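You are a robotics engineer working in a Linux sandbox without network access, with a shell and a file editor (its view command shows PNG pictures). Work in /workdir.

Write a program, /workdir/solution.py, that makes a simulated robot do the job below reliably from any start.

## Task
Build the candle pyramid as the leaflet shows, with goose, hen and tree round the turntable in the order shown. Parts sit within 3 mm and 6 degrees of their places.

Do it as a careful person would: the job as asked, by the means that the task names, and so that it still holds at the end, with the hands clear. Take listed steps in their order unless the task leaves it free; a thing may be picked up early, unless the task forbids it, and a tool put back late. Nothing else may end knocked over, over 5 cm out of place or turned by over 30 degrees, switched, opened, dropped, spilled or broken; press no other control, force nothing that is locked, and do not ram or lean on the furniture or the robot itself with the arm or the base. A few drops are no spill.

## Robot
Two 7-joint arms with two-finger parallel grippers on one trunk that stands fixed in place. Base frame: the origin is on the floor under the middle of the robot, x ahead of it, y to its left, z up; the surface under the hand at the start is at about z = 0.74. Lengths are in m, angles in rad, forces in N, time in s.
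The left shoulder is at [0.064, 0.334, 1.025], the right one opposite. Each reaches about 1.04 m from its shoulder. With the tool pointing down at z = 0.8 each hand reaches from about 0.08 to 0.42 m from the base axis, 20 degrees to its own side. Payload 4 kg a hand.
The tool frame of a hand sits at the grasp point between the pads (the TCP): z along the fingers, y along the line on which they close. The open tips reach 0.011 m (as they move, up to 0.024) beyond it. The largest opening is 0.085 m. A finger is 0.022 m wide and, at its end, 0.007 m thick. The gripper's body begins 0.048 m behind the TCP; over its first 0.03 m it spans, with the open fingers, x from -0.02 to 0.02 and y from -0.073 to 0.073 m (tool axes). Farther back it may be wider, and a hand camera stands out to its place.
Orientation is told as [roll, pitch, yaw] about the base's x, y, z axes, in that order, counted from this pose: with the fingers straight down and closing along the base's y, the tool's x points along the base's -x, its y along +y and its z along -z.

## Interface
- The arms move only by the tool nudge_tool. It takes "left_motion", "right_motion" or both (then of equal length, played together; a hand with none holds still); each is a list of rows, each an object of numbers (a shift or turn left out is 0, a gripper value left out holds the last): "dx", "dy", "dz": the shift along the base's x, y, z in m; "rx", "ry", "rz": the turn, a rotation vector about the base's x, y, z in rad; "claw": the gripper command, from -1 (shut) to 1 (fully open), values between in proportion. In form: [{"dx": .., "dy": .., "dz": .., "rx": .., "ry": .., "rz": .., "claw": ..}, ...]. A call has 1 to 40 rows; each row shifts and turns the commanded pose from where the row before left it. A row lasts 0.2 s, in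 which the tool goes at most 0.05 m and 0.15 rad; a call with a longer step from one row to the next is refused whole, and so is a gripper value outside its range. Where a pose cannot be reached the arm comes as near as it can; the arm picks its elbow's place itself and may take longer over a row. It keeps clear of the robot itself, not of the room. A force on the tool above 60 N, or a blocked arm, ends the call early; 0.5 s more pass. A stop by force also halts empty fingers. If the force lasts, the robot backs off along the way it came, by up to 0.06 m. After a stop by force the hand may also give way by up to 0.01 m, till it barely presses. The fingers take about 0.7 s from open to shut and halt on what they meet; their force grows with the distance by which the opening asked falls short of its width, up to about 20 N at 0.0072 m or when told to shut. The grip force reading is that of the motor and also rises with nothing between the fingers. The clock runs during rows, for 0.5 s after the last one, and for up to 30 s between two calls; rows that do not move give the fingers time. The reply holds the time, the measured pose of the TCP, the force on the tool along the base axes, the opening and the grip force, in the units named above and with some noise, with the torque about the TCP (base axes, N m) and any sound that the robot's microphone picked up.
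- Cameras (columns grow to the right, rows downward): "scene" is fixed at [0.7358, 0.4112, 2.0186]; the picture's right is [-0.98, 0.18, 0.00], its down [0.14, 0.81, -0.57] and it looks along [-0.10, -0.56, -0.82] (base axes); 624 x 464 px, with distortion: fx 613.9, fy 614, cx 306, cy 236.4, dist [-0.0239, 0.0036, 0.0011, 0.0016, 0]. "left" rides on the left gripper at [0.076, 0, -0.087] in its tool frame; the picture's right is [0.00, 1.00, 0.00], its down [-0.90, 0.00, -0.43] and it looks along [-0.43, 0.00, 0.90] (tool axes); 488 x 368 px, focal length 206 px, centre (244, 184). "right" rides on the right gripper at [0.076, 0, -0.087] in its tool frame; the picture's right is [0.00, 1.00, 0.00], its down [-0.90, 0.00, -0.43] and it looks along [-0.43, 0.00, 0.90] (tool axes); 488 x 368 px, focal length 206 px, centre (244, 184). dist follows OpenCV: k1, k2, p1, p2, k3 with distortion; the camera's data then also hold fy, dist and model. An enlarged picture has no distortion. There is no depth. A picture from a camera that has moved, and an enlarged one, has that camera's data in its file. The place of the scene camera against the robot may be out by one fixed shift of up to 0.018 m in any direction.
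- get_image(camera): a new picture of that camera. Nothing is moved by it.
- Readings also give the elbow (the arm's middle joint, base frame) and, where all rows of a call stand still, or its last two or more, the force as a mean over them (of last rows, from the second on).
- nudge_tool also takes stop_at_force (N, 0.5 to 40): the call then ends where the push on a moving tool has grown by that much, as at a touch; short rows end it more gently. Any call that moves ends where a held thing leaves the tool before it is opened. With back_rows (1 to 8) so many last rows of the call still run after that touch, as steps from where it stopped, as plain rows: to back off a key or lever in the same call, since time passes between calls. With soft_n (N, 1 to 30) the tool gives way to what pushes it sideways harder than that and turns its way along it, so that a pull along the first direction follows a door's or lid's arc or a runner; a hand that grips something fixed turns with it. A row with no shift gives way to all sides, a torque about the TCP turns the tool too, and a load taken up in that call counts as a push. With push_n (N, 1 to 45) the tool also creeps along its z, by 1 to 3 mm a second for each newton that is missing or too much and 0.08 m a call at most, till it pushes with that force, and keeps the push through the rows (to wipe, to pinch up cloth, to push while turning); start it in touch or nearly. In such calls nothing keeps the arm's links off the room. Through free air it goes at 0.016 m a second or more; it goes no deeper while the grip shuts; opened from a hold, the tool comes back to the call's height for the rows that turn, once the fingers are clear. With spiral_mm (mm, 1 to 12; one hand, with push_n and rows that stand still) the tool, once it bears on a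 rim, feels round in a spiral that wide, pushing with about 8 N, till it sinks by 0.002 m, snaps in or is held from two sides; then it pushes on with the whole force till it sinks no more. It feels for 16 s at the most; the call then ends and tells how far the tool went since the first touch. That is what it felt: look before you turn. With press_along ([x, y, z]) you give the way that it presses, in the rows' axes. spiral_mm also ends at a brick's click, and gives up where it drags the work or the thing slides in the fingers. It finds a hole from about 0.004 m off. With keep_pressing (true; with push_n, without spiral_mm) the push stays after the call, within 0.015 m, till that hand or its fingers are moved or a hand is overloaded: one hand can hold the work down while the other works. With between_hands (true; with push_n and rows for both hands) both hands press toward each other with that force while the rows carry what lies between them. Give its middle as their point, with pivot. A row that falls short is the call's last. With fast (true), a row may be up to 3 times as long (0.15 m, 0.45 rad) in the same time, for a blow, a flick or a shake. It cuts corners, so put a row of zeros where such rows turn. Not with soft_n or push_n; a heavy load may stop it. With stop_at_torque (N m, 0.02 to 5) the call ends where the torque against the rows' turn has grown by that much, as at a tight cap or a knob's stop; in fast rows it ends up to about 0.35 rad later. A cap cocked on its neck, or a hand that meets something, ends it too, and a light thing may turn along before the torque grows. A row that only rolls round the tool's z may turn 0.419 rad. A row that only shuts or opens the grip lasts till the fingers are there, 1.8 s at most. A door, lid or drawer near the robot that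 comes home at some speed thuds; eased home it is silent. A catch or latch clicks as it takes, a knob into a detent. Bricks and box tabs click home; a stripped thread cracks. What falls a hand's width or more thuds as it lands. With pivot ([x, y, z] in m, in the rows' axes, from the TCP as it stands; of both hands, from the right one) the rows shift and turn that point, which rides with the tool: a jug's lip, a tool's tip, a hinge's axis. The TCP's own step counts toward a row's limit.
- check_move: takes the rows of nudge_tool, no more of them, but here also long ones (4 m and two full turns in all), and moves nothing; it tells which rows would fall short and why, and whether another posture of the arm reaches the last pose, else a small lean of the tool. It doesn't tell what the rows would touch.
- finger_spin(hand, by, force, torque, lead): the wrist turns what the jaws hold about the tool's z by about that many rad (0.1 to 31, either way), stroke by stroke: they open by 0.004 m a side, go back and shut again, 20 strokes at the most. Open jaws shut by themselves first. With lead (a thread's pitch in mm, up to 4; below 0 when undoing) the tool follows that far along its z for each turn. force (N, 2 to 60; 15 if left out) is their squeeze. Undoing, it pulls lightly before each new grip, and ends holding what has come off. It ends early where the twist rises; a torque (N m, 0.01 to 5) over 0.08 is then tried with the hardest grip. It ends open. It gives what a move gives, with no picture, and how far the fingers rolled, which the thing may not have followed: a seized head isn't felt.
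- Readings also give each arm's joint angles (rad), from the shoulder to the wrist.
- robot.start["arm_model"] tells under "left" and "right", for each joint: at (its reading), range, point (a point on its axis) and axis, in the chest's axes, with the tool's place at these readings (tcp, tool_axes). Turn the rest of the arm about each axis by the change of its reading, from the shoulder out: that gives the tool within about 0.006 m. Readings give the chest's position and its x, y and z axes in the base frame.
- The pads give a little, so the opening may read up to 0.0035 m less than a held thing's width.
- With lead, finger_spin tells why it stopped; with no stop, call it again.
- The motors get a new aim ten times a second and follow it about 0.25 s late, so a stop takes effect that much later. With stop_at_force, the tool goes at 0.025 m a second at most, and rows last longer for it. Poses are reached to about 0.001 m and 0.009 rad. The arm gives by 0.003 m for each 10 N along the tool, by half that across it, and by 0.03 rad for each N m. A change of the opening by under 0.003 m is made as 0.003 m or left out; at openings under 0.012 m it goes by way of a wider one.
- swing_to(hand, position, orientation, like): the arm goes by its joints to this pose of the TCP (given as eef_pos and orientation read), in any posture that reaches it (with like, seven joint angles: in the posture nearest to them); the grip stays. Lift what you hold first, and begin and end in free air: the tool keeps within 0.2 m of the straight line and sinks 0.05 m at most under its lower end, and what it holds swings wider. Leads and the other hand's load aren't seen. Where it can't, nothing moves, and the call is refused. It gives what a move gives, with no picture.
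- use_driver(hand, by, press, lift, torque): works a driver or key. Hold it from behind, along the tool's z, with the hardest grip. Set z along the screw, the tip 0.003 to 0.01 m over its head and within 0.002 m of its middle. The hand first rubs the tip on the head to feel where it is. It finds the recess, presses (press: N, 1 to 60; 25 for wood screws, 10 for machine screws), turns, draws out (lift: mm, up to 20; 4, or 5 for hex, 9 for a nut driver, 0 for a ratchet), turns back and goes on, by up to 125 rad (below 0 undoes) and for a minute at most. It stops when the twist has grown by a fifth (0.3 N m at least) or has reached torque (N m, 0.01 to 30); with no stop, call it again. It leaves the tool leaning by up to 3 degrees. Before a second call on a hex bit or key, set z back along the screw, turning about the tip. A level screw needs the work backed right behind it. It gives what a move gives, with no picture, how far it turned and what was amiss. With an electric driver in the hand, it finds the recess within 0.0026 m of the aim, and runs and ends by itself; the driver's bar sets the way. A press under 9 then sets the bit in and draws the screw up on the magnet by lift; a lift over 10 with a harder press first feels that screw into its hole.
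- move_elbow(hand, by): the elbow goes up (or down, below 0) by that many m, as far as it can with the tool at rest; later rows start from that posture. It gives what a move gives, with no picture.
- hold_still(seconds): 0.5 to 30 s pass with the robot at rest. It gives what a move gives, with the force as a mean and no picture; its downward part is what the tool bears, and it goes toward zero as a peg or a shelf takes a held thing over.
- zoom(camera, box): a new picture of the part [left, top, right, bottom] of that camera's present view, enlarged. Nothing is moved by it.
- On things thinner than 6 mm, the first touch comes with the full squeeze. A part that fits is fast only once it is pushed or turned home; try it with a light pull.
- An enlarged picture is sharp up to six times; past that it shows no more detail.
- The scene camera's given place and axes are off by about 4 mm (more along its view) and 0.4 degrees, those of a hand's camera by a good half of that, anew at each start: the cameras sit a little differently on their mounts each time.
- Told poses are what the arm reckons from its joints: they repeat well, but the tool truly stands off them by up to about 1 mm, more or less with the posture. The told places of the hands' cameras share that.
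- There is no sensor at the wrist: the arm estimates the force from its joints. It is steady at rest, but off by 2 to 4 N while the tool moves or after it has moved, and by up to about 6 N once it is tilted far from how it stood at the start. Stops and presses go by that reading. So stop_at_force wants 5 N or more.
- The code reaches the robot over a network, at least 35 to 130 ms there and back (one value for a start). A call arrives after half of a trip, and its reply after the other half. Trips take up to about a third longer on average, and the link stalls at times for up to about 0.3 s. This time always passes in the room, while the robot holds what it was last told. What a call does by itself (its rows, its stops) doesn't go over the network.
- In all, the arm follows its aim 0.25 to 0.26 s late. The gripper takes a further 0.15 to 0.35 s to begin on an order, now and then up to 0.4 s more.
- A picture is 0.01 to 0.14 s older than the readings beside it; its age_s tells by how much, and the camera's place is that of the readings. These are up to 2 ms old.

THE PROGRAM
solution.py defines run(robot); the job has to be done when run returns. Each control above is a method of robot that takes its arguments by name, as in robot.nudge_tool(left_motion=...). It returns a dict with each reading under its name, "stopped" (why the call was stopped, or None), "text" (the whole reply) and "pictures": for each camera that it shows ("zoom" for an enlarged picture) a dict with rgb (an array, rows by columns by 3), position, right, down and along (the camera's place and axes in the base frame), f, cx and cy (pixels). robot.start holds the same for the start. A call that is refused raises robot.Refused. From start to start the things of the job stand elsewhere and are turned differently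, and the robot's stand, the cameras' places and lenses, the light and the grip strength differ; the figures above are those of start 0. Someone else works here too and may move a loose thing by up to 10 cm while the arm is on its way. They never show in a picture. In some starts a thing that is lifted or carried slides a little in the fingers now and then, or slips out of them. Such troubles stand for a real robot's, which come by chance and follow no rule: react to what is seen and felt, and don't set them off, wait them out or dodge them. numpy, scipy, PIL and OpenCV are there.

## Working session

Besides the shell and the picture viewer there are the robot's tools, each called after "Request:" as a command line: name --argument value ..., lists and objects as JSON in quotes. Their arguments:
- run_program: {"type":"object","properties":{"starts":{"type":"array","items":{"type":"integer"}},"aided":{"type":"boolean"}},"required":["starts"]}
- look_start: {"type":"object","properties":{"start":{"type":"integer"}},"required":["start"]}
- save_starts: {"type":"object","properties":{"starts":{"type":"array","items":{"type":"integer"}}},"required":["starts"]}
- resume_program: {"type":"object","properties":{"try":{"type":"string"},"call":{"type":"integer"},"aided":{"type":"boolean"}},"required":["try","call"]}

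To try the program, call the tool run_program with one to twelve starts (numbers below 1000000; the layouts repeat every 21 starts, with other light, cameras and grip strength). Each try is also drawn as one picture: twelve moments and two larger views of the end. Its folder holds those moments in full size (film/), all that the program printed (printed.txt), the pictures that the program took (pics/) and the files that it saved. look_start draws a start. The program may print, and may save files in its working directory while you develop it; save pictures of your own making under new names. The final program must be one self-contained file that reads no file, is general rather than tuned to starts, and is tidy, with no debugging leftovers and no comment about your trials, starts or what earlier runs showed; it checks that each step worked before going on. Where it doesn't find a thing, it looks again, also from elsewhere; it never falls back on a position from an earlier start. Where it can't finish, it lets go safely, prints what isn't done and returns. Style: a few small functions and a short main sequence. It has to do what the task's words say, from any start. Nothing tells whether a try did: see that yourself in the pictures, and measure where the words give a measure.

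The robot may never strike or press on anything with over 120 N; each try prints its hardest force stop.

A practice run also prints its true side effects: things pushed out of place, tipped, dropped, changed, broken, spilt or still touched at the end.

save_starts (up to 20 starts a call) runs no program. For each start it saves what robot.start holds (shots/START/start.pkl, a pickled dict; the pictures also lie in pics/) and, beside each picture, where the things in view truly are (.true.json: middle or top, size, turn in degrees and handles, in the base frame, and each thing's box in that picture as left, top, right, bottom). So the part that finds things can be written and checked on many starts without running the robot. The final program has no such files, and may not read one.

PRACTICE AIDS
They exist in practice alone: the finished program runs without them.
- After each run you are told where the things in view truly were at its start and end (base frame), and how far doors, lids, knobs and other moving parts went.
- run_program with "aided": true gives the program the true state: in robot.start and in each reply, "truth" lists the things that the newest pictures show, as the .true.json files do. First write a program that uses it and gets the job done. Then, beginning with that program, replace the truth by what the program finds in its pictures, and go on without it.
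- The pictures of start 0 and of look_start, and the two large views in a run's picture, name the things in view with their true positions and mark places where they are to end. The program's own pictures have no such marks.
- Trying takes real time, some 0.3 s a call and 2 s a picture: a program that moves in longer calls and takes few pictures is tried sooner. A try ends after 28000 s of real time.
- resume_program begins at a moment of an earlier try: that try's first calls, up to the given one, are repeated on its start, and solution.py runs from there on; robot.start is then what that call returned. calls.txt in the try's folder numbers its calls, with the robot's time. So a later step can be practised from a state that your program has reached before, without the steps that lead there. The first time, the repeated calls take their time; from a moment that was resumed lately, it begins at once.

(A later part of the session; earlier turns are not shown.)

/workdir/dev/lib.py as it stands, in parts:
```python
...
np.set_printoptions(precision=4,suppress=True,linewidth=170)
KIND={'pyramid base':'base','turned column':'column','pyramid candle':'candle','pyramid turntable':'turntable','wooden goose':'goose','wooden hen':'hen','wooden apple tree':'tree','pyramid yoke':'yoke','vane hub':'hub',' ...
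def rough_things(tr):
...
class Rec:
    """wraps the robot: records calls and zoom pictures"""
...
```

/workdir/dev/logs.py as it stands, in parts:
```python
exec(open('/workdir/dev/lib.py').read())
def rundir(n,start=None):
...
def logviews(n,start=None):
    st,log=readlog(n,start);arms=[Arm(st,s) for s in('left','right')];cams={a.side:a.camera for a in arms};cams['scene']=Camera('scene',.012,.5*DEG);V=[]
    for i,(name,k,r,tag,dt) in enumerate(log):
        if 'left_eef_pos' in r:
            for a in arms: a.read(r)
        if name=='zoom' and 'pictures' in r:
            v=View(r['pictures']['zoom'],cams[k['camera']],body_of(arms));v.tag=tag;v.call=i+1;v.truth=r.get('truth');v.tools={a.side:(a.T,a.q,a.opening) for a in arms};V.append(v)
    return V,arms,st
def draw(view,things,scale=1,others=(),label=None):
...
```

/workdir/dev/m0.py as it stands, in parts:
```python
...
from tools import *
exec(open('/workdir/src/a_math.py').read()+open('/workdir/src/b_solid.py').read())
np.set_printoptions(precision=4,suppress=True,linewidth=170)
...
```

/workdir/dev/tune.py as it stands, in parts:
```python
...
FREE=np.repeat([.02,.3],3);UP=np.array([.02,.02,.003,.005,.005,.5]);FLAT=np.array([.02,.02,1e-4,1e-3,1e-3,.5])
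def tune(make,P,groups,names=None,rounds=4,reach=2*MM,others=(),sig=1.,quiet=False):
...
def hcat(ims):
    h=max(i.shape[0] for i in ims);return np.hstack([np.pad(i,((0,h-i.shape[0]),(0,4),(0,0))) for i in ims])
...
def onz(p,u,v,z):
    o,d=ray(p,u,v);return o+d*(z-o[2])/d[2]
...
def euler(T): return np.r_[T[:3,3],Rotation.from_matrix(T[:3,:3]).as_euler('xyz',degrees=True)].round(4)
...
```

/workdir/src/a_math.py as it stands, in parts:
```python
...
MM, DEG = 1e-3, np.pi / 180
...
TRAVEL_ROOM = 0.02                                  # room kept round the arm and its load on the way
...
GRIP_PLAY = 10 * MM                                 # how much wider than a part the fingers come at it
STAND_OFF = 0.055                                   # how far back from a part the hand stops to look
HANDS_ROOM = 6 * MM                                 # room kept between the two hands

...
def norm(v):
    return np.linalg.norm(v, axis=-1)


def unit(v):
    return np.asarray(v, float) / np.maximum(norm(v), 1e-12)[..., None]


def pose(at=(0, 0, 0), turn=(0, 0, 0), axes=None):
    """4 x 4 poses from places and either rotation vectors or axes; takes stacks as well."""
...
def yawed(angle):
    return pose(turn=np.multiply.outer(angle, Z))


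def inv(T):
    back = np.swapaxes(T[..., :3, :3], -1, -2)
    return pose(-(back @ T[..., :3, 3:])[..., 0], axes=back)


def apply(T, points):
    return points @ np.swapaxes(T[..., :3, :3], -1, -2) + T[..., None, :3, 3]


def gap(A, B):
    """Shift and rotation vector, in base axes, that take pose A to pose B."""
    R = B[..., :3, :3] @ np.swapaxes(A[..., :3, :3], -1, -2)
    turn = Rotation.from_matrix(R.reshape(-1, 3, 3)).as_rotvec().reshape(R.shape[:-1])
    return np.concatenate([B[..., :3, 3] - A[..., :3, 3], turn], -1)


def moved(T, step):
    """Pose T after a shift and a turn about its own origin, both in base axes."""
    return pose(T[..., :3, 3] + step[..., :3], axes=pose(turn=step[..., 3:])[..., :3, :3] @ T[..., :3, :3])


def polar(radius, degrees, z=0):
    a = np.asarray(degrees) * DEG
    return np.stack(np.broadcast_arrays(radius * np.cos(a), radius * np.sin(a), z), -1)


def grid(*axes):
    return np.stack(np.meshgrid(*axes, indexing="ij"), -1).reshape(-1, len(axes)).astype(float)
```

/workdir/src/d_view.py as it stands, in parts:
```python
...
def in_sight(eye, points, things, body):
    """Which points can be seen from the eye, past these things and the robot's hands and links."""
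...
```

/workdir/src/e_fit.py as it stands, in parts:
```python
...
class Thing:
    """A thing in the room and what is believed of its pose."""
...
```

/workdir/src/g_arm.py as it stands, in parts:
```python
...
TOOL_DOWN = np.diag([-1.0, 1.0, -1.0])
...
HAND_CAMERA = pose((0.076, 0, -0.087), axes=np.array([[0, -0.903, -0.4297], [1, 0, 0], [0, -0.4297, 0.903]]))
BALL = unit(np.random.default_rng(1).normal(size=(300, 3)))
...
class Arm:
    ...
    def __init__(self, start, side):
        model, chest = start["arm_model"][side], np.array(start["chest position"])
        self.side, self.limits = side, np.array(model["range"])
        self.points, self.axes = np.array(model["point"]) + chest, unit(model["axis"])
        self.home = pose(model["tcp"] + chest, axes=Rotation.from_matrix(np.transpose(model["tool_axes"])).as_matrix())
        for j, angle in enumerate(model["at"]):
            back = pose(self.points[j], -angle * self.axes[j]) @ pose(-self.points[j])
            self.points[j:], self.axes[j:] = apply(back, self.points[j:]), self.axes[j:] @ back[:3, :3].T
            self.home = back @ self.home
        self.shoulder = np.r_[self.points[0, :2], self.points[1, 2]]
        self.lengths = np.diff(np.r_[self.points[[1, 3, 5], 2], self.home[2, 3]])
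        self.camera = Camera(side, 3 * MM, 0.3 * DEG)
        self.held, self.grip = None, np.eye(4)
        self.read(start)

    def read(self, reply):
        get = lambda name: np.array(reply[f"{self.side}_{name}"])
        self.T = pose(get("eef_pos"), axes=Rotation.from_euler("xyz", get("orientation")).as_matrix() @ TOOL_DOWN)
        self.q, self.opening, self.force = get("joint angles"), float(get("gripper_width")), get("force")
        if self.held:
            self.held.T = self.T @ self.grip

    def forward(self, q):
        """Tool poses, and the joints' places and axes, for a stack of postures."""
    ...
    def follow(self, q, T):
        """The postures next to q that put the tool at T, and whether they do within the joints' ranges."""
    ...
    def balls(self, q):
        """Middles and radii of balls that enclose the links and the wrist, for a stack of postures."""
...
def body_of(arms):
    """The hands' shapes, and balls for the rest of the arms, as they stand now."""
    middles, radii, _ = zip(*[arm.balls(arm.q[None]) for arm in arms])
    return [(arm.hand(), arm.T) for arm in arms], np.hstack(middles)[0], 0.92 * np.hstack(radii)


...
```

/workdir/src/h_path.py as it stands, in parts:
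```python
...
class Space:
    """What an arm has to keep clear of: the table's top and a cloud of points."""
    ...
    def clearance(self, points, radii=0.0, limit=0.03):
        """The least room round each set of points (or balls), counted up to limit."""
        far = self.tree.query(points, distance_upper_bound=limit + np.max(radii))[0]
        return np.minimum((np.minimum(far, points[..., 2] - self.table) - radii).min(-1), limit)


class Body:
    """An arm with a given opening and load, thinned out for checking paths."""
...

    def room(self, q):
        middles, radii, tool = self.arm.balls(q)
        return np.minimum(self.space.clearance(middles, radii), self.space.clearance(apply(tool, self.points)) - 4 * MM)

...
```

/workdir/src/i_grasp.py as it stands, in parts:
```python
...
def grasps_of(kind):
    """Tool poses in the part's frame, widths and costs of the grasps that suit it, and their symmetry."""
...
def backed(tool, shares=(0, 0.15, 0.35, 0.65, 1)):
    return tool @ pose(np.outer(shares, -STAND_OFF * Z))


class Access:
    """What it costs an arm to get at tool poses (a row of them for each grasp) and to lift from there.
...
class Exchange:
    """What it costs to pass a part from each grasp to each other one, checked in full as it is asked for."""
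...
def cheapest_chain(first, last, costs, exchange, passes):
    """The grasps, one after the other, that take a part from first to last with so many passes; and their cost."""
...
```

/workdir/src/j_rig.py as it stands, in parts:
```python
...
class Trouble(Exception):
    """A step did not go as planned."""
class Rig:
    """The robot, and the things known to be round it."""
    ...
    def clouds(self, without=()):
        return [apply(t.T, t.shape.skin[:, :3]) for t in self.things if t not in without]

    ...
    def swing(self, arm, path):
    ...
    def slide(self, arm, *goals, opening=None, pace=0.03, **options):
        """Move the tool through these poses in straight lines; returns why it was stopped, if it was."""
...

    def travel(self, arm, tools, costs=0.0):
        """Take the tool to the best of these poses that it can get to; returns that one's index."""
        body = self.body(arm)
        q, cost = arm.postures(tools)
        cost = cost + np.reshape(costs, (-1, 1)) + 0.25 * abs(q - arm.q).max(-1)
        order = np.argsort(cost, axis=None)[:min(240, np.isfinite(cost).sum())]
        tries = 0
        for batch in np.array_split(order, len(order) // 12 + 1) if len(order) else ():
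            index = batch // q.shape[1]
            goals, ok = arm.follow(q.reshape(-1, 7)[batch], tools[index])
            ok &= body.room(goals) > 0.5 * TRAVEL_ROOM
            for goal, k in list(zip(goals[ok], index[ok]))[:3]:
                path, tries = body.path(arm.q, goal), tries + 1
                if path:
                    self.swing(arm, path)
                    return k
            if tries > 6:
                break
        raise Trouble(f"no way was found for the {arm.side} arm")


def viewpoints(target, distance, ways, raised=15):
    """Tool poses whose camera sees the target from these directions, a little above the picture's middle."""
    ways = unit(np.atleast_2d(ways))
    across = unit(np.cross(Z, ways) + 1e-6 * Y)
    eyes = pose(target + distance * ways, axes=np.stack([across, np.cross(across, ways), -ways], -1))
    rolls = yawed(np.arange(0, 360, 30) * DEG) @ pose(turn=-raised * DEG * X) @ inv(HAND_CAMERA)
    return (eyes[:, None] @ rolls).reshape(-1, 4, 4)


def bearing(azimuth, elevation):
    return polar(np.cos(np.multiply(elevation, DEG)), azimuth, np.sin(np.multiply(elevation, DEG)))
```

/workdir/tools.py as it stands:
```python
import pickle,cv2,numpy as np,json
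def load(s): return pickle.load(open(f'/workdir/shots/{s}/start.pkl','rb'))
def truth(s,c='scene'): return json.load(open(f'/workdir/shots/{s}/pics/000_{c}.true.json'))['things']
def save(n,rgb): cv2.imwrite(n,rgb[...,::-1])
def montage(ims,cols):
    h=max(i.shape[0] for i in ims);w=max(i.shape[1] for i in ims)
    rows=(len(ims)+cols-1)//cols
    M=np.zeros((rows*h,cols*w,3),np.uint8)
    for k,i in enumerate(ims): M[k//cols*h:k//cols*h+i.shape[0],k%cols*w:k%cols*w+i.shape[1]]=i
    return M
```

```bash
cd /workdir; cat > src/k_task.py <<'EOF'


# ---------------------------------------------------------------- seats

LOOSE = np.repeat([3 * MM, 4 * DEG], 3)
STEADY = np.array([2 * MM, 2 * MM, 1 * MM, 0.2 * DEG, 0.2 * DEG, 1 * DEG])
PIVOTED = np.array([2 * MM, 2 * MM, 1 * MM, 2 * DEG, 2 * DEG, 10 * DEG])

# How far a part goes into (or over) what takes it, and how many turns about its z are as good.
FITS = {"turntable": (14, 24), "goose": (4, 1), "hen": (4, 1), "tree": (4, 24), "column": (12, 24), "yoke": (47, 3),
        "candle": (16, 24), "hub": (26, 24), "vane": (19, 1)}


class Seat:
    """A place for a part of some kind on another thing."""

    def __init__(self, kind, anchor, at, yaw=0):
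        self.kind, self.anchor, self.local = kind, anchor, pose(np.multiply(at, MM), Z * yaw * DEG)
        self.depth, self.repeats = FITS[kind][0] * MM, FITS[kind][1]

    def poses(self):
        return self.anchor.T @ self.local @ yawed(np.arange(self.repeats) * 2 * np.pi / self.repeats)

    def nearest(self, T, height=0.0):
        """The pose at this height over the seat that is turned most like T."""
        R = (inv(self.anchor.T @ self.local) @ T)[:3, :3]
        yaw, step = np.arctan2(R[1, 0] - R[0, 1], R[0, 0] + R[1, 1]), 2 * np.pi / self.repeats
        return self.anchor.T @ self.local @ pose(height * Z, Z * (yaw if self.repeats > 6 else step * round(yaw / step)))

    def error(self, T):
        """Shift and turn of a part at T from the seat, in the seat's axes."""
        return gap(np.eye(4), inv(self.nearest(T)) @ T)


# ---------------------------------------------------------------- measuring

def carry(rig, anchor, change):
    for thing in rig.things:
        if thing.seat and thing.seat.anchor is anchor:
            thing.T = change @ thing.T
            carry(rig, thing, change)


def refit(rig, things, views, spreads, **options):
    before = [thing.T for thing in things]
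    errors = fit(things, views, spreads, rig.things, **options)
    for thing, T in zip(things, before):
        carry(rig, thing, thing.T @ inv(T))
    for arm in rig.arms:
        if arm.held in things:
            arm.grip = inv(arm.T) @ arm.held.T
    return errors


def outline(thing, grow=1.25):
    middle = thing.shape.middle
    return apply(thing.T, middle + grow * (thing.shape.corners - middle))


def watch(rig, arm, points, normals):
    """Bring an arm's camera to where it sees these points from another side than the other arm's."""
    middle, worker = points.mean(0), rig.other(arm)
    sight, body = unit((worker.T @ HAND_CAMERA)[:3, 3] - middle), body_of([worker])

    def cost(eye):
        way = unit(eye - middle)
        facing = normals @ way > 0.1
        seen = in_sight(eye, points[facing], rig.things, body).mean()
        return 4 * (1 - seen) + 3 * (way @ sight) ** 2 + 3 * norm(eye - middle) + way[2] ** 2

    ways = bearing(*grid(range(0, 360, 20), (18, 35, 55)).T)
    eyes = [(distance, way) for distance in (0.27, 0.36, 0.48) for way in ways]
    tools = np.array([viewpoints(middle, *eye) for eye in eyes])
    costs = arm.postures(tools.reshape(-1, 4, 4))[1].min(1).reshape(len(eyes), -1)
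    costs = np.array([cost(middle + distance * way) if np.isfinite(c).any() else np.inf
                      for (distance, way), c in zip(eyes, costs)])
    camera = arm.T @ HAND_CAMERA
    local = apply(inv(camera), middle[None])[0]
    if abs(local[0]) < 0.8 * local[2] and -0.65 < local[1] / local[2] < 0.15 and cost(camera[:3, 3]) < costs.min() + 1.2:
        return
    rig.travel(arm, tools.reshape(-1, 4, 4), np.repeat(costs, tools.shape[1]), 0.05)


def near_seat(thing, seat):
    """Points and normals on a part and its anchor round the joint between them."""
    joint = seat.nearest(thing.T, seat.depth / 2)[:3, 3]
    rows = []
    for t in (thing, seat.anchor):
        skin = np.c_[apply(t.T, t.shape.skin[:, :3]), t.shape.skin[:, 3:6] @ t.T[:3, :3].T]
        skin = skin[norm(skin[:, :3] - joint) < max(0.035, 0.6 * thing.shape.radius)]
        rows.append(skin[::len(skin) // 60 + 1])
    return np.hsplit(np.vstack(rows), 2)


def measure(rig, thing, seat, reach=3 * MM):
    """Fit a part and its anchor in the same pictures; returns the part's error from its seat."""
    points = np.vstack([outline(thing), seat.nearest(thing.T)[:3, 3] + 0.05 * BALL])
    views = [rig.snap(arm, points) for arm in (*rig.arms, None)]
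    refit(rig, [thing, seat.anchor], views, [LOOSE, STEADY if seat.anchor.kind == "base" else PIVOTED], reach=reach)
    error = seat.error(thing.T)
    rig.note("measure", thing, seat.anchor, views, error)
    return error


# ---------------------------------------------------------------- planning a part's way

def lift_of(thing):
    """How a part is first moved: out of a socket along its axis, else straight up."""
    return 0.035 * (thing.T[:3, 2] if thing.T[2, 2] > np.cos(6 * DEG) else Z)


def plan(rig, thing, seats):
    """The arms and grasps, in their order, that bring a part to one of the seats."""
    tools, widths, costs, turns = grasps_of(thing.kind)
    holder = next((arm for arm in rig.arms if arm.held is thing), None)
    if holder:
        tools, widths, costs = np.vstack([tools, [inv(holder.grip)]]), np.r_[widths, holder.width], np.r_[costs, 0]
    space = Space(rig.table, rig.clouds([thing]))
    places = np.vstack([seat.poses() for seat in seats])
    lift = places[0, :3, 2] * (seats[0].depth + HOVER)

    @functools.cache
    def first(arm):
        if holder:
            return Holding(len(tools), arm is holder)
        return Access(arm, space, thing.T @ turns @ tools[:, None], widths, lift_of(thing))

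    last = functools.cache(lambda arm: Access(arm, space, places @ tools[:, None], widths, lift))
    exchange = functools.cache(lambda: Exchange(tools, widths, turns))
    best = np.inf, None
    for passes in range(3):
        for arm in [holder] if holder else rig.arms:
            end = rig.other(arm) if passes % 2 else arm
            if best[0] > passes * PASS_COST:
                cost, chain = cheapest_chain(first(arm), last(end), costs, exchange() if passes else None, passes)
                best = min(best, (cost + passes * PASS_COST, arm, end, chain), key=lambda b: b[0])
    if np.isinf(best[0]):
        raise Trouble(f"no way was found to bring the {thing.kind} to its place")
    cost, arm, end, chain = best
    rig.note("plan", thing, cost, arm.side, chain, widths[chain])
    if not holder:
        return functools.partial(pick, rig, arm, thing, widths[chain[0]], *first(arm).best(chain[0])[1:])
    if len(chain) > 1:
        taker = exchange().takers[chain[1], exchange().cost[chain[0], chain[1]].argmin()]
        return functools.partial(hand_over, rig, arm, widths[chain[1]], taker)
    index, _, postures = last(arm).best(chain[0])
    return functools.partial(put, rig, arm, seats[index // seats[0].repeats], postures)


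class Holding:
    """Stands in for an Access where the part is in the hand already, by the last of the grasps."""

    def __init__(self, count, held):
        self.cost = np.where(held & (np.arange(count) == count - 1), 0, np.inf)[:, None]

    def settle(self, _):
        return True


# ---------------------------------------------------------------- handling the parts

def close_on(rig, arm, thing, width, tool):
    """From a stand-off, move in to a grasp (given in the part's frame) and shut the fingers."""
    goal = thing.T @ tool
    rig.slide(arm, *backed(goal, (0.8, 0.25)))
    if stopped := rig.slide(arm, goal, pace=0.005, stop_at_force=10):
        rig.slide(arm, *backed(arm.T, [0.8]))
        raise Trouble(f"the fingers met something on the way to the {thing.kind}: {stopped}")
    rig.note("at grasp", gap(arm.T, goal))
    rig.slide(arm, opening=0)
    rig.note("closed", arm.opening, width, arm.force)
    arm.held, arm.grip, arm.width = thing, inv(arm.T) @ thing.T, width


def let_go(rig, arm):
    rig.slide(arm, opening=arm.width + GRIP_PLAY)
    arm.held = None
    rig.slide(arm, *backed(arm.T, [0.3]), pace=0.01)
    rig.slide(arm, *backed(arm.T, [0.7]))


def pick(rig, arm, thing, width, tool, postures):
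    tool = inv(thing.T) @ tool
    rig.slide(arm, opening=width + GRIP_PLAY)
    rig.go(arm, postures[1])
    views = [rig.snap(camera, outline(thing, 1.5)) for camera in (arm, None)]
    before = thing.T
    refit(rig, [thing], views, [LOOSE])
    rig.note("look", thing, views, gap(before, thing.T))
    lift = lift_of(thing)
    close_on(rig, arm, thing, width, tool)
    rig.slide(arm, pose(lift) @ arm.T, pace=0.01)
    rig.note("lifted", arm.opening, arm.force)


def hand_over(rig, giver, width, tool):
    taker, thing = rig.other(giver), giver.held
    giving, taking = rig.meeting(giver, tool, width)
    rig.slide(taker, opening=width + GRIP_PLAY)
    rig.go(giver, giving)
    rig.go(taker, taking)
    views = [rig.snap(camera, outline(thing, 1.5)) for camera in (*rig.arms, None)]
    before = thing.T
    refit(rig, [thing], views, [LOOSE])
    rig.note("look", thing, views, gap(before, thing.T))
    close_on(rig, taker, thing, width, tool)
    let_go(rig, giver)


def put(rig, arm, seat, postures):
    thing = arm.held
    rig.go(arm, postures[2])
    watch(rig, rig.other(arm), *near_seat(thing, seat))
    for _ in range(4):
        error = measure(rig, thing, seat)
        if norm(error[:2]) < 0.3 * MM and norm(error[3:]) < 0.6 * DEG and error[2] < seat.depth + 6 * MM:
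            break
        rig.slide(arm, seat.nearest(thing.T, seat.depth + 3 * MM) @ inv(arm.grip), pace=0.01)
    stopped = rig.slide(arm, seat.nearest(thing.T, -3 * MM) @ inv(arm.grip), pace=0.0015, stop_at_force=6)
    rig.note("down", stopped, seat.error(thing.T), arm.force)
    measure(rig, thing, seat)
    let_go(rig, arm)
    thing.seat = seat
    measure(rig, thing, seat)


def install(rig, thing, seats):
    for _ in range(6):
        plan(rig, thing, seats)()
        if thing.seat:
            return
EOF
python - <<'EOF'
p='/workdir/src/j_rig.py';s=open(p).read()
a=s.index("    def travel(");b=s.index("def viewpoints")
s=s[:a]+'''    def note(self, *_):
        pass

    def go(self, arm, goal):
        """Swing an arm to a posture; the other arm makes way if it has to and is free."""
        path, other = self.body(arm).path(arm.q, goal), self.other(arm)
        if not path and not other.held:
            self.park(other)
            path = self.body(arm).path(arm.q, goal)
        if not path:
            raise Trouble(f"no way was found for the {arm.side} arm")
        self.swing(arm, path)

    def travel(self, arm, tools, costs=0.0, room=TRAVEL_ROOM):
        """Take the tool to the best of these poses that it can get to; returns that one's index."""
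        body = self.body(arm)
        q, cost = arm.postures(tools)
        cost = cost + np.reshape(costs, (-1, 1)) + 0.25 * abs(q - arm.q).max(-1)
        order = np.argsort(cost, axis=None)[:min(1500, np.isfinite(cost).sum())]
        tries = 0
        for batch in np.array_split(order, len(order) // 24 + 1) if len(order) else ():
            index = batch // q.shape[1]
            goals, ok = arm.follow(q.reshape(-1, 7)[batch], tools[index])
            ok &= body.room(goals, room + MM) > room
            for goal, k in list(zip(goals[ok], index[ok]))[:3]:
                path, tries = body.path(arm.q, goal), tries + 1
                if path:
                    self.swing(arm, path)
                    return k
            if tries > 6:
                break
        raise Trouble(f"no way was found for the {arm.side} arm")

    def park(self, arm):
        """Draw an arm back to its own side, high over the table's near edge."""
        side = np.sign(arm.shoulder[1])
        places = arm.shoulder + polar(0.36, side * np.array([10, 35, 60]), 0.02)
        turns = yawed(np.arange(0, 360, 30) * DEG)[:, :3, :3] @ TOOL_DOWN
        self.travel(arm, pose(places[:, None], axes=turns).reshape(-1, 4, 4))

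    def meeting(self, giver, tool, width):
        """Postures in which the giver holds its part out and the other hand stands off a grasp of it."""
        taker, rng = self.other(giver), np.random.default_rng(0)
        ground = np.array([t.T[:3, 3] for t in self.things if t is not giver.held and t.kind != "leaflet"])
        places = (rng.dirichlet([1, 1, 1], 4000)[..., None] * rng.choice(ground, (4000, 3))).sum(1)
        places[:, 2] = self.table + rng.uniform(0.1, 0.36, len(places))
        parts = pose(places, axes=Rotation.random(len(places), rng).as_matrix())
        tools = [parts @ inv(giver.grip), parts @ tool]
        options = [arm.postures(T) for arm, T in zip((giver, taker), tools)]
        costs = [cost + 0.2 * abs(q - arm.q).max(-1) for arm, (q, cost) in zip((giver, taker), options)]
        total = costs[0].min(1) + costs[1].min(1) + 4 * (places[:, 2] - self.table)
        space = Space(self.table, self.clouds([giver.held]))
        load = apply(giver.grip, giver.held.shape.skin[:, :3])
        bodies = Body(giver, space, load=load), Body(taker, space, width + GRIP_PLAY)
        for i in np.argsort(total)[:min(300, np.isfinite(total).sum())]:
            found = [arm.follow(q[i, cost[i].argmin()], backed(T[i], (0, 1)))
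                     for arm, (q, _), cost, T in zip((giver, taker), options, costs, tools)]
            if all(ok.all() and body.room(q).min() > TRAVEL_ROOM for body, (q, ok) in zip(bodies, found)):
                (a, radii), (b, _) = (arm.balls(q[:1])[:2] for arm, (q, _) in zip((giver, taker), found))
                if (norm(a[0, :18, None] - b[0]) - radii[:18, None] - radii).min() > 0.03:
                    return found[0][0][0], found[1][0][1]
        raise Trouble(f"no place was found to pass the {giver.held.kind} from hand to hand")


'''+s[b:]
open(p,'w').write(s)
p='/workdir/src/h_path.py';s=open(p).read()
s=s.replace('''    def room(self, q):
        middles, radii, tool = self.arm.balls(q)
        return np.minimum(self.space.clearance(middles, radii), self.space.clearance(apply(tool, self.points)) - 4 * MM)''','''    def room(self, q, limit=0.03):
        middles, radii, tool = self.arm.balls(q)
        return np.minimum(self.space.clearance(middles, radii, limit),
                          self.space.clearance(apply(tool, self.points), 4 * MM, limit))''')
open(p,'w').write(s)
p='/workdir/src/g_arm.py';s=open(p).read()
s=s.replace("self.held, self.grip = None, np.eye(4)","self.held, self.grip, self.width = None, np.eye(4), 0.0")
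open(p,'w').write(s)
p='/workdir/src/a_math.py';s=open(p).read()
s=s.replace("HANDS_ROOM =","HOVER = 0.022                                       # how far over its seat's mouth a part is first held\nPASS_COST = 2.5                                     # what passing a part from hand to hand counts for in a plan\nHANDS_ROOM =")
open(p,'w').write(s)
EOF
cat >> dev/lib.py <<'EOF'
def fmt(x):
    if isinstance(x,Thing): return f'{x.kind}({x.match:.2f})'
    if isinstance(x,np.ndarray) and x.shape==(6,): return '['+' '.join(f'{v:.1f}' for v in x[:3]*1000)+' | '+' '.join(f'{v:.1f}' for v in x[3:]/DEG)+']'
    if isinstance(x,(float,np.floating)): return f'{x:.4g}'
    if isinstance(x,list) and x and isinstance(x[0],View): return 'v'+','.join(str(getattr(v,'n','?')) for v in x)
    if isinstance(x,list): return '['+' '.join(map(fmt,x))+']'
    return str(x)
class DevRig(Rig):
    """prints notes, numbers the views and keeps the believed world at each note"""
    def __init__(s,robot): Rig.__init__(s,robot);s.nv=0;s.notes=[]
    def snap(s,*a,**k):
        v=Rig.snap(s,*a,**k);v.n=s.nv;s.nv+=1;return v
    def note(s,*a):
        r=s.robot;line=f"{len(getattr(r,'log',()))} t={getattr(r,'last',{}).get('clock',0):.0f} "+' '.join(map(fmt,a));print(line)
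        vs=next((x for x in a if isinstance(x,list) and x and isinstance(x[0],View)),[])
        s.notes.append(dict(line=line,views=[v.n for v in vs],things=[(t.kind,t.T.copy()) for t in s.things],focus=[s.things.index(x) for x in a if isinstance(x,Thing) and x in s.things],fix={c.name:c.fix for c in [x.camera for x in s.arms]+[s.scene]}))
    def dump(s): s.robot.dump();pickle.dump(s.notes,open('notes.pkl','wb'))
def E(x,y,z,*a): return pose((x,y,z),axes=Rotation.from_euler('xyz',a or (0,0,0),degrees=True).as_matrix())
def world2():
    W=[('base',E(.7006,.1316,.74,0,0,-90)),('turntable',E(.5522,.5329,.7406,-18.07,-9.02,46.9)@pose(3*MM*Z)),('yoke',E(.7999,.4666,.7473,-3.78,-6.54,-124.75)),
     ('goose',E(.5462,.1027,.74,0,0,131.3)),('hen',E(.534,.045,.74,0,0,37.7)),('tree',E(.6065,-.3096,.74)),('hub',E(.6005,-.4068,.74,0,0,78.7)),
     ('stand',E(.6391,.3448,.74)),('rack',E(.7002,-.1952,.74)),('block',E(.5991,.5226,.74,0,0,3.7)),('tripod',E(.7837,.3712,.74,0,0,32.2)),('leaflet',E(.9415,.088,.74))]
    W+=[('column',E(.6697,y,.7546)) for y in(.2897,.3447,.4)]+[('candle',E(.6092,y,.7537)) for y in(.29,.345,.4)]
    W+=[('vane',E(.7005,y,.7736,-3.2,0,0)) for y in(-.0576,-.1126,-.2226)]+[('vane',E(.8982,-.0398,.7521,-64.6,0,-100.8))]
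    return [Thing(k,T) for k,T in W]
EOF
cat > dev/t12.py <<'EOF'
exec(open('/workdir/dev/tune.py').read())
V,arms,st=logviews(8)
for a,f in zip(arms,pickle.load(open('tmp/fix8c.pkl','rb'))): a.camera.fix=f
W=world2()
for peg,tip in (((345,257),(275,322)),((440,243),(398,335))):
    a,b=onz(V[24],*peg,.755),onz(V[24],*tip,.755);yaw=np.degrees(np.arctan2(*(b-a)[[1,0]]))
    t=best(SHAPES['vane'],[E(a[0]+dx,a[1]+dy,.752,r,0,yaw+d) for r in(-65,-87,-42) for d in(-8,0,8) for dx,dy in((0,0),(-.006,0))],[V[24],V[25],V[26],V[0],V[2]],FREE,others=W);print(euler(t.T),t.match);W.append(t)
save('tmp/a.png',hcat([draw(V[i],W) for i in(24,25,0,39)]))
EOF
python dev/t12.py
```

```text
[  0.6104  -0.1311   0.752  -62.939    0.2916  50.8232] 0.7669565217391304
[  0.5281  -0.1701   0.7516 -63.364    0.2783  79.3752] 0.7924130663856691
```

View /workdir/tmp/a.png

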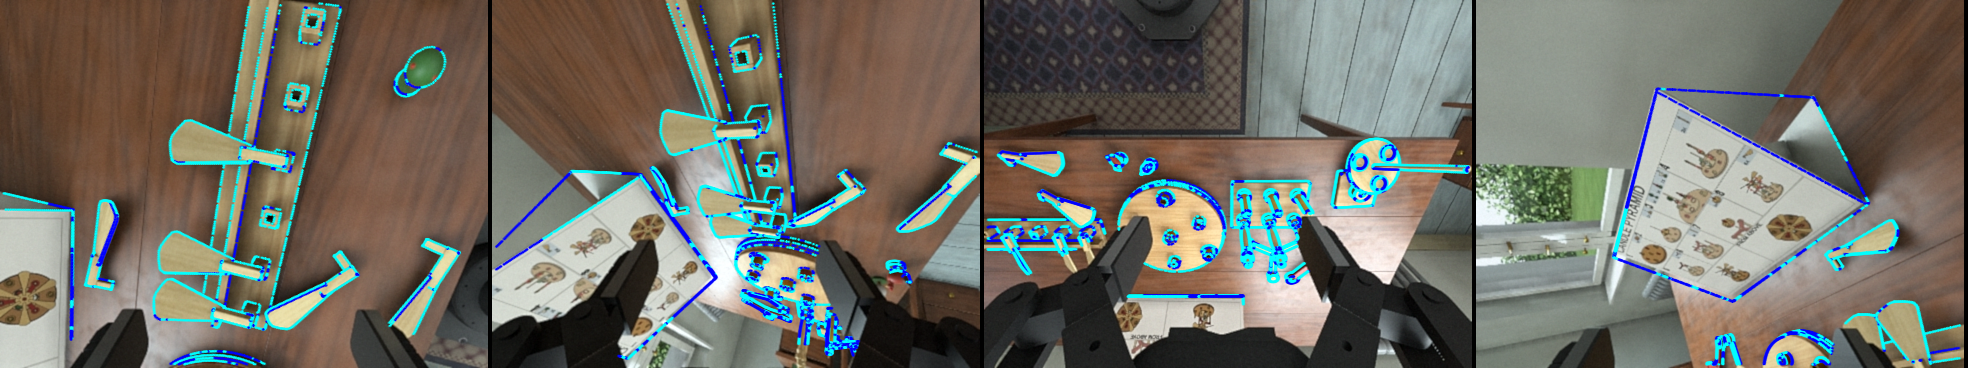

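```bash
cd /workdir; python - <<'EOF'
p='/workdir/dev/lib.py';s=open(p).read()
s=s.replace("E(.8982,-.0398,.7521,-64.6,0,-100.8))]","E(.8982,-.0398,.7521,-64.6,0,-100.8)),('vane',E(.6104,-.1311,.752,-64,0,50.8)),('vane',E(.5281,-.1701,.752,-64,0,79.4))]")
s+='''
class Fake:
    """kinematics only"""
    class Refused(Exception): pass
    def __init__(s,start): s.start=start;s.arms={k:Arm(start,k) for k in('left','right')};s.clock=0
    def reply(s):
        r={'stopped':None,'clock':s.clock}
        for k,a in s.arms.items():
            r.update({k+'_eef_pos':a.T[:3,3],k+'_orientation':Rotation.from_matrix(a.T[:3,:3]@TOOL_DOWN).as_euler('xyz'),k+'_joint angles':a.q,k+'_gripper_width':a.opening,k+'_force':np.zeros(3),k+'_finger_force':0})
        return r
    def swing_to(s,hand,position,orientation,like):
        a=s.arms[hand];s.clock+=.7+abs(a.q-like).max()/.34;a.q=np.array(like);a.T=a.forward(a.q[None])[0][0];return s.reply()
    def nudge_tool(s,**k):
        for h,a in s.arms.items():
            for row in k.get(h+'_motion',()):
                a.T=moved(a.T,np.array([row.get(n,0) for n in('dx','dy','dz','rx','ry','rz')],float));q,ok=a.follow(a.q,a.T[None]);a.q=q[0];s.clock+=.2
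                if not ok[0]: print('   !! unreachable row',h,a.q.round(2))
                if 'claw' in row: a.opening=(row['claw']+1)/2*.085;s.clock+=.8
        s.clock+=.6;return s.reply()
    def zoom(s,camera,box):
        p=dict(s.start['pictures'][camera]);p['rgb']=np.zeros((8,8,3),np.uint8);s.clock+=.15
        return {'pictures':{'zoom':p},'stopped':None}
'''
open(p,'w').write(s)
EOF
cat >> src/k_task.py <<'EOF'


def all_of(rig, kind):
    return [thing for thing in rig.things if thing.kind == kind]


def seats_for(rig, kind):
    """The seats that a part of this kind may take."""
    (base,), (turntable,), (hub,) = (all_of(rig, k) for k in ("base", "turntable", "hub"))
    if kind == "turntable":
        return [Seat(kind, base, 32 * Z)]
    if kind == "column":
        return [Seat(kind, base, polar(SOCKET_CIRCLE, a, 31.8)) for a in THIRDS]
    if kind == "yoke":
        return [Seat(kind, base, 149.3 * Z)]
    if kind == "candle":
        return [Seat(kind, base, polar(CUP_CIRCLE, a + 180, 32)) for a in THIRDS]
    if kind == "hub":
        return [Seat(kind, turntable, 170 * Z)]
    if kind == "vane":
        return [Seat(kind, hub, polar(HOLE_CIRCLE, a, 28.1), a) for a in SIXTHS]
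    angles = THIRDS
    for other in FIGURES:
        if seat := all_of(rig, other)[0].seat:
            angles = [np.arctan2(*seat.local[1::-1, 3]) / DEG + 120 * (FIGURES.index(kind) - FIGURES.index(other))]
    return [Seat(kind, turntable, polar(RING_CIRCLE, a, 22), a + 90) for a in angles]


def free_seats(rig, kind):
    taken = [t.seat.local[:3, 3] for t in all_of(rig, kind) if t.seat]
    return [seat for seat in seats_for(rig, kind) if all(norm(seat.local[:3, 3] - at) > MM for at in taken)]


FIGURES = ("goose", "hen", "tree")
STEPS = ("turntable",) + FIGURES + ("column", "yoke", "candle", "hub", "vane")
EOF
cat > dev/f1.py <<'EOF'
exec(open('/workdir/dev/lib.py').read())
rec=Rec(Fake(load(2)));rig=DevRig(rec);rig.things=world2()
note=rig.note
rig.note=lambda *a: note(*a) if a[0] in('plan',) else None
for kind in STEPS:
    for t in all_of(rig,kind):
        t0=time.time()
        try:
            install(rig,t,free_seats(rig,kind));a=[a for a in rig.arms];print('   done',kind,round(time.time()-t0,1),'s')
        except Trouble as e:
            print('   FAIL',kind,e,round(time.time()-t0,1),'s')
            for a in rig.arms: a.held=None
            s=free_seats(rig,kind)[0];t.T=s.poses()[0];t.seat=s
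EOF
time python dev/f1.py
```

```text
0 t=0 plan turntable(0.00) 0.2708 left [0] [0.008]
9 t=12 plan turntable(0.00) 0.1373 left [46] [0.008]
   done turntable 2.0 s
29 t=31 plan goose(0.00) 2.058 left [40] [0.0198]
41 t=55 plan goose(0.00) 0.595 left [96] [0.0198]
   FAIL goose no way was found for the left arm 9.7 s
42 t=56 plan hen(0.00) 1.311 right [64] [0.0168]
51 t=71 plan hen(0.00) 0.5791 right [96] [0.0168]
   done hen 8.6 s
76 t=104 plan tree(0.00) 0.5601 left [35] [0.0268]
86 t=122 plan tree(0.00) 0.1419 left [62] [0.0268]
   done tree 3.6 s
106 t=138 plan column(0.00) 0.158 right [0] [0.0154]
117 t=154 plan column(0.00) 0.08033 right [50] [0.0154]
   done column 8.4 s
138 t=175 plan column(0.00) 0.1813 left [1] [0.0154]
146 t=186 plan column(0.00) 0.1147 left [50] [0.0154]
   done column 0.8 s
164 t=198 plan column(0.00) 0.5227 right [22] [0.019]
175 t=219 plan column(0.00) 0.07939 right [50] [0.019]
   done column 5.8 s
195 t=236 plan yoke(0.00) 0.4363 left [27] [0.018]
204 t=248 plan yoke(0.00) 0.1531 left [96] [0.018]
   done yoke 1.0 s
223 t=267 plan candle(0.00) 0.1453 left [25] [0.014]
232 t=279 plan candle(0.00) 0.08011 left [70] [0.014]
   done candle 2.7 s
253 t=299 plan candle(0.00) 0.1996 left [24] [0.014]
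262 t=311 plan candle(0.00) 0.1264 left [70] [0.014]
   done candle 3.9 s
284 t=339 plan candle(0.00) 0.372 left [50] [0.014]
293 t=350 plan candle(0.00) 0.1745 left [70] [0.014]
   done candle 2.1 s
314 t=370 plan hub(0.00) 0.2481 left [8] [0.0158]
324 t=388 plan hub(0.00) 0.1045 left [36] [0.0158]
   done hub 2.3 s
343 t=405 plan vane(0.00) 5.745 right [11 51] [0.0102 0.0025]
351 t=417 plan vane(0.00) 4.391 right [78 51] [0.0102 0.0025]
364 t=440 plan vane(0.00) 0.2996 left [78] [0.0025]
   done vane 4.4 s
385 t=467 plan vane(0.00) 5.036 right [4 33] [0.0102 0.0025]
   FAIL vane no way was found for the left arm 10.2 s
386 t=469 plan vane(0.00) 5.089 right [4 33] [0.0102 0.0025]
395 t=483 plan vane(0.00) 4.174 right [78 33] [0.0102 0.0025]
   FAIL vane no way was found for the left arm 13.6 s
   FAIL vane no way was found to bring the vane to its place 0.1 s
   FAIL vane no way was found to bring the vane to its place 0.0 s
   FAIL vane no way was found to bring the vane to its place 0.1 s
real	1m20.736s
user	1m21.242s
sys	0m0.232s
```

```bash
cd /workdir; cat > dev/f2.py <<'EOF'
exec(open('/workdir/dev/lib.py').read())
rec=Rec(Fake(load(2)));rig=DevRig(rec);rig.things=world2()
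rig.note=lambda *a:None
old=Body.path
def path(self,a,b):
    t0=time.time();p=old(self,a,b)
    if p is None or time.time()-t0>1.5:
        print('path',p and len(p),round(time.time()-t0,1),self.arm.side,a.round(2),b.round(2),self.room(np.array([a,b])),self.arm.held and self.arm.held.kind)
    return p
Body.path=path
for kind in STEPS:
    for t in all_of(rig,kind)[:3]:
        try: install(rig,t,free_seats(rig,kind))
        except Trouble as e:
            print('   FAIL',kind,e)
            for a in rig.arms: a.held=None
            s=free_seats(rig,kind)[0];t.T=s.poses()[0];t.seat=s
EOF
time python dev/f2.py
```

```text
path None 2.6 left [ 0.01  0.95  0.01  0.95 -0.56  1.29  1.73] [-0.05  0.99  0.05  2.42  0.85 -1.25  0.2 ] [ 0.0165 -0.0263] None
path 3 1.9 left [ 0.01  0.95  0.01  0.95 -0.56  1.29  1.73] [-0.05  0.99  0.05  2.42  0.85 -1.25  0.2 ] [0.0165 0.0245] None
path None 1.7 left [ 0.04  0.94 -0.    2.33  0.76 -1.14  0.11] [ 0.73  1.02 -0.01  1.42  1.26  1.15 -2.37] [0.03   0.0142] goose
path None 1.7 left [ 0.04  0.94 -0.    2.33  0.76 -1.14  0.11] [ 0.73  1.02 -0.01  1.42  1.26  1.15 -2.37] [0.03   0.0142] goose
   FAIL goose no way was found for the left arm
path 3 4.3 right [ 0.87  0.81  0.58  1.7   1.95 -0.77  1.03] [ 0.65  0.95 -0.01  1.06  0.2   0.72  2.06] [0.03   0.0064] hen
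path None 0.3 left [ 0.04  0.94 -0.    2.33  0.76 -1.14  0.11] [-0.34  0.96  0.    0.91 -0.83  1.61  0.02] [0.006 0.03 ] None
path None 0.5 left [ 0.04  0.94 -0.    2.33  0.76 -1.14  0.11] [-0.51  1.01 -0.47  0.89 -0.47  1.48 -0.14] [0.006 0.03 ] None
path None 0.5 left [ 0.04  0.94 -0.    2.33  0.76 -1.14  0.11] [-0.1   1.04  0.    0.68  2.54 -1.63 -2.55] [0.006 0.03 ] None
path None 0.4 left [ 0.04  0.94 -0.    2.33  0.76 -1.14  0.11] [-0.39  1.06 -0.45  0.65 -0.4   1.64 -0.78] [0.006 0.03 ] None
path None 0.3 left [ 0.04  0.94 -0.    2.33  0.76 -1.14  0.11] [-0.1   1.04  0.    0.68 -0.6   1.63  0.59] [0.006 0.03 ] None
path None 0.4 left [ 0.04  0.94 -0.    2.33  0.76 -1.14  0.11] [-0.22  1.07 -0.45  0.67 -0.23  1.57  0.45] [0.006 0.03 ] None
path None 0.3 left [ 1.89  1.49  1.17  1.54  0.13  0.89 -0.9 ] [ 0.8   1.07 -0.01  0.87 -0.2   0.72 -1.67] [ 0.03   -0.0504] None
path None 4.9 right [ 0.05  1.14  0.    1.   -1.16  1.25  1.11] [ 0.57  1.07 -0.04  0.97 -0.83  0.64  1.29] [ 0.03   -0.0202] None
path 2 1.8 right [ 0.05  1.14  0.    1.   -1.16  1.25  1.11] [ 0.57  1.07 -0.04  0.97 -0.83  0.64  1.29] [0.03   0.0194] None
path None 3.4 right [ 0.2   1.16  0.01  0.7  -0.8   1.41  1.82] [ 0.94  1.07  0.34  1.1  -1.86  0.41  1.75] [ 0.0204 -0.0518] None
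path 2 1.5 right [ 0.22  1.08 -0.01  1.   -1.25  0.93  1.84] [ 1.6   0.88  1.11  1.95 -2.38  0.39  0.23] [0.0222 0.03  ] None
path None 3.0 left [ 0.09  0.86 -0.    1.22  0.23  1.22 -2.29] [ 0.14  0.79 -0.58  1.46  0.77  1.   -1.51] [ 0.018  -0.0246] candle
path None 2.4 left [ 0.44  0.96 -0.    0.83  0.13  1.12 -0.48] [ 1.05  1.12  0.06  0.97  0.54  0.34 -0.77] [0.0218 0.0031] None
path None 1.3 right [ 1.38  0.64  0.61  1.22 -2.64 -0.97 -2.47] [ 0.55  0.77  0.01  1.86 -1.17 -0.45 -2.38] [ 0.03  -0.038] None
path None 0.9 left [ 1.17  1.44  0.35  1.22  1.54  1.67 -1.44] [-0.18  0.14  0.    1.71 -0.    1.29 -0.35] [0.0162 0.03  ] None
path None 0.9 left [ 1.17  1.44  0.35  1.22  1.54  1.67 -1.44] [-0.18  0.14  0.    1.71 -0.    1.29 -0.87] [0.0162 0.03  ] None
path None 0.9 left [ 1.17  1.44  0.35  1.22  1.54  1.67 -1.44] [-0.18  0.14  0.    1.71 -0.    1.29 -1.39] [0.0162 0.03  ] None
path None 0.7 left [ 1.17  1.44  0.35  1.22  1.54  1.67 -1.44] [ 0.4   0.26  1.29  1.74 -0.26  1.33 -1.68] [0.0162 0.03  ] None
path None 1.4 left [ 1.17  1.44  0.35  1.22  1.54  1.67 -1.44] [-0.03  0.26  1.29  1.74 -0.26  1.33 -1.77] [0.0162 0.03  ] None
path None 1.0 left [ 1.17  1.44  0.35  1.22  1.54  1.67 -1.44] [ 0.84  0.26  1.29  1.74 -0.26  1.33 -2.12] [0.0162 0.03  ] None
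path None 1.0 left [ 1.17  1.44  0.35  1.22  1.54  1.67 -1.44] [-0.03  0.26  1.29  1.74 -0.26  1.33  0.85] [0.0162 0.03  ] None
path None 1.0 left [ 1.17  1.44  0.35  1.22  1.54  1.67 -1.44] [-1.1   0.35 -1.23  1.69  0.33  1.35  0.86] [0.0162 0.03  ] None
path None 1.6 left [ 1.17  1.44  0.35  1.22  1.54  1.67 -1.44] [-1.05  0.14  0.    1.71 -0.    1.29  1.05] [0.0162 0.03  ] None
   FAIL vane no way was found for the left arm
path None 1.8 right [-0.05  0.85 -0.5   1.88 -0.97 -0.62 -2.16] [-0.29  1.01 -0.48  1.36 -0.82  1.06 -0.46] [ 0.0126 -0.0034] vane
path None 1.0 left [ 1.17  1.44  0.35  1.22  1.54  1.67 -1.44] [-0.18  0.14  0.    1.71 -0.    1.29 -0.35] [0.0122 0.03  ] None
path None 1.0 left [ 1.17  1.44  0.35  1.22  1.54  1.67 -1.44] [-0.18  0.14  0.    1.71 -0.    1.29 -0.87] [0.0122 0.03  ] None
path None 0.9 left [ 1.17  1.44  0.35  1.22  1.54  1.67 -1.44] [-0.18  0.14  0.    1.71 -0.    1.29 -1.39] [0.0122 0.03  ] None
path None 0.7 left [ 1.17  1.44  0.35  1.22  1.54  1.67 -1.44] [ 0.4   0.26  1.29  1.74 -0.26  1.33 -1.68] [0.0122 0.03  ] None
path None 0.7 left [ 1.17  1.44  0.35  1.22  1.54  1.67 -1.44] [-0.03  0.26  1.29  1.74 -0.26  1.33 -1.77] [0.0122 0.03  ] None
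path None 0.7 left [ 1.17  1.44  0.35  1.22  1.54  1.67 -1.44] [ 0.84  0.26  1.29  1.74 -0.26  1.33 -2.12] [0.0122 0.03  ] None
path None 0.7 left [ 1.17  1.44  0.35  1.22  1.54  1.67 -1.44] [-0.03  0.26  1.29  1.74 -0.26  1.33  0.85] [0.0122 0.03  ] None
path None 0.8 left [ 1.17  1.44  0.35  1.22  1.54  1.67 -1.44] [-1.1   0.35 -1.23  1.69  0.33  1.35  0.86] [0.0122 0.03  ] None
path None 1.8 left [-1.05  0.14  0.    1.71 -0.    1.29  1.05] [ 0.16  0.84  0.03  2.23  0.84 -1.33  1.49] [0.03   0.0008] None
   FAIL vane no way was found for the left arm
real	1m29.829s
user	1m30.344s
sys	0m0.232s
```

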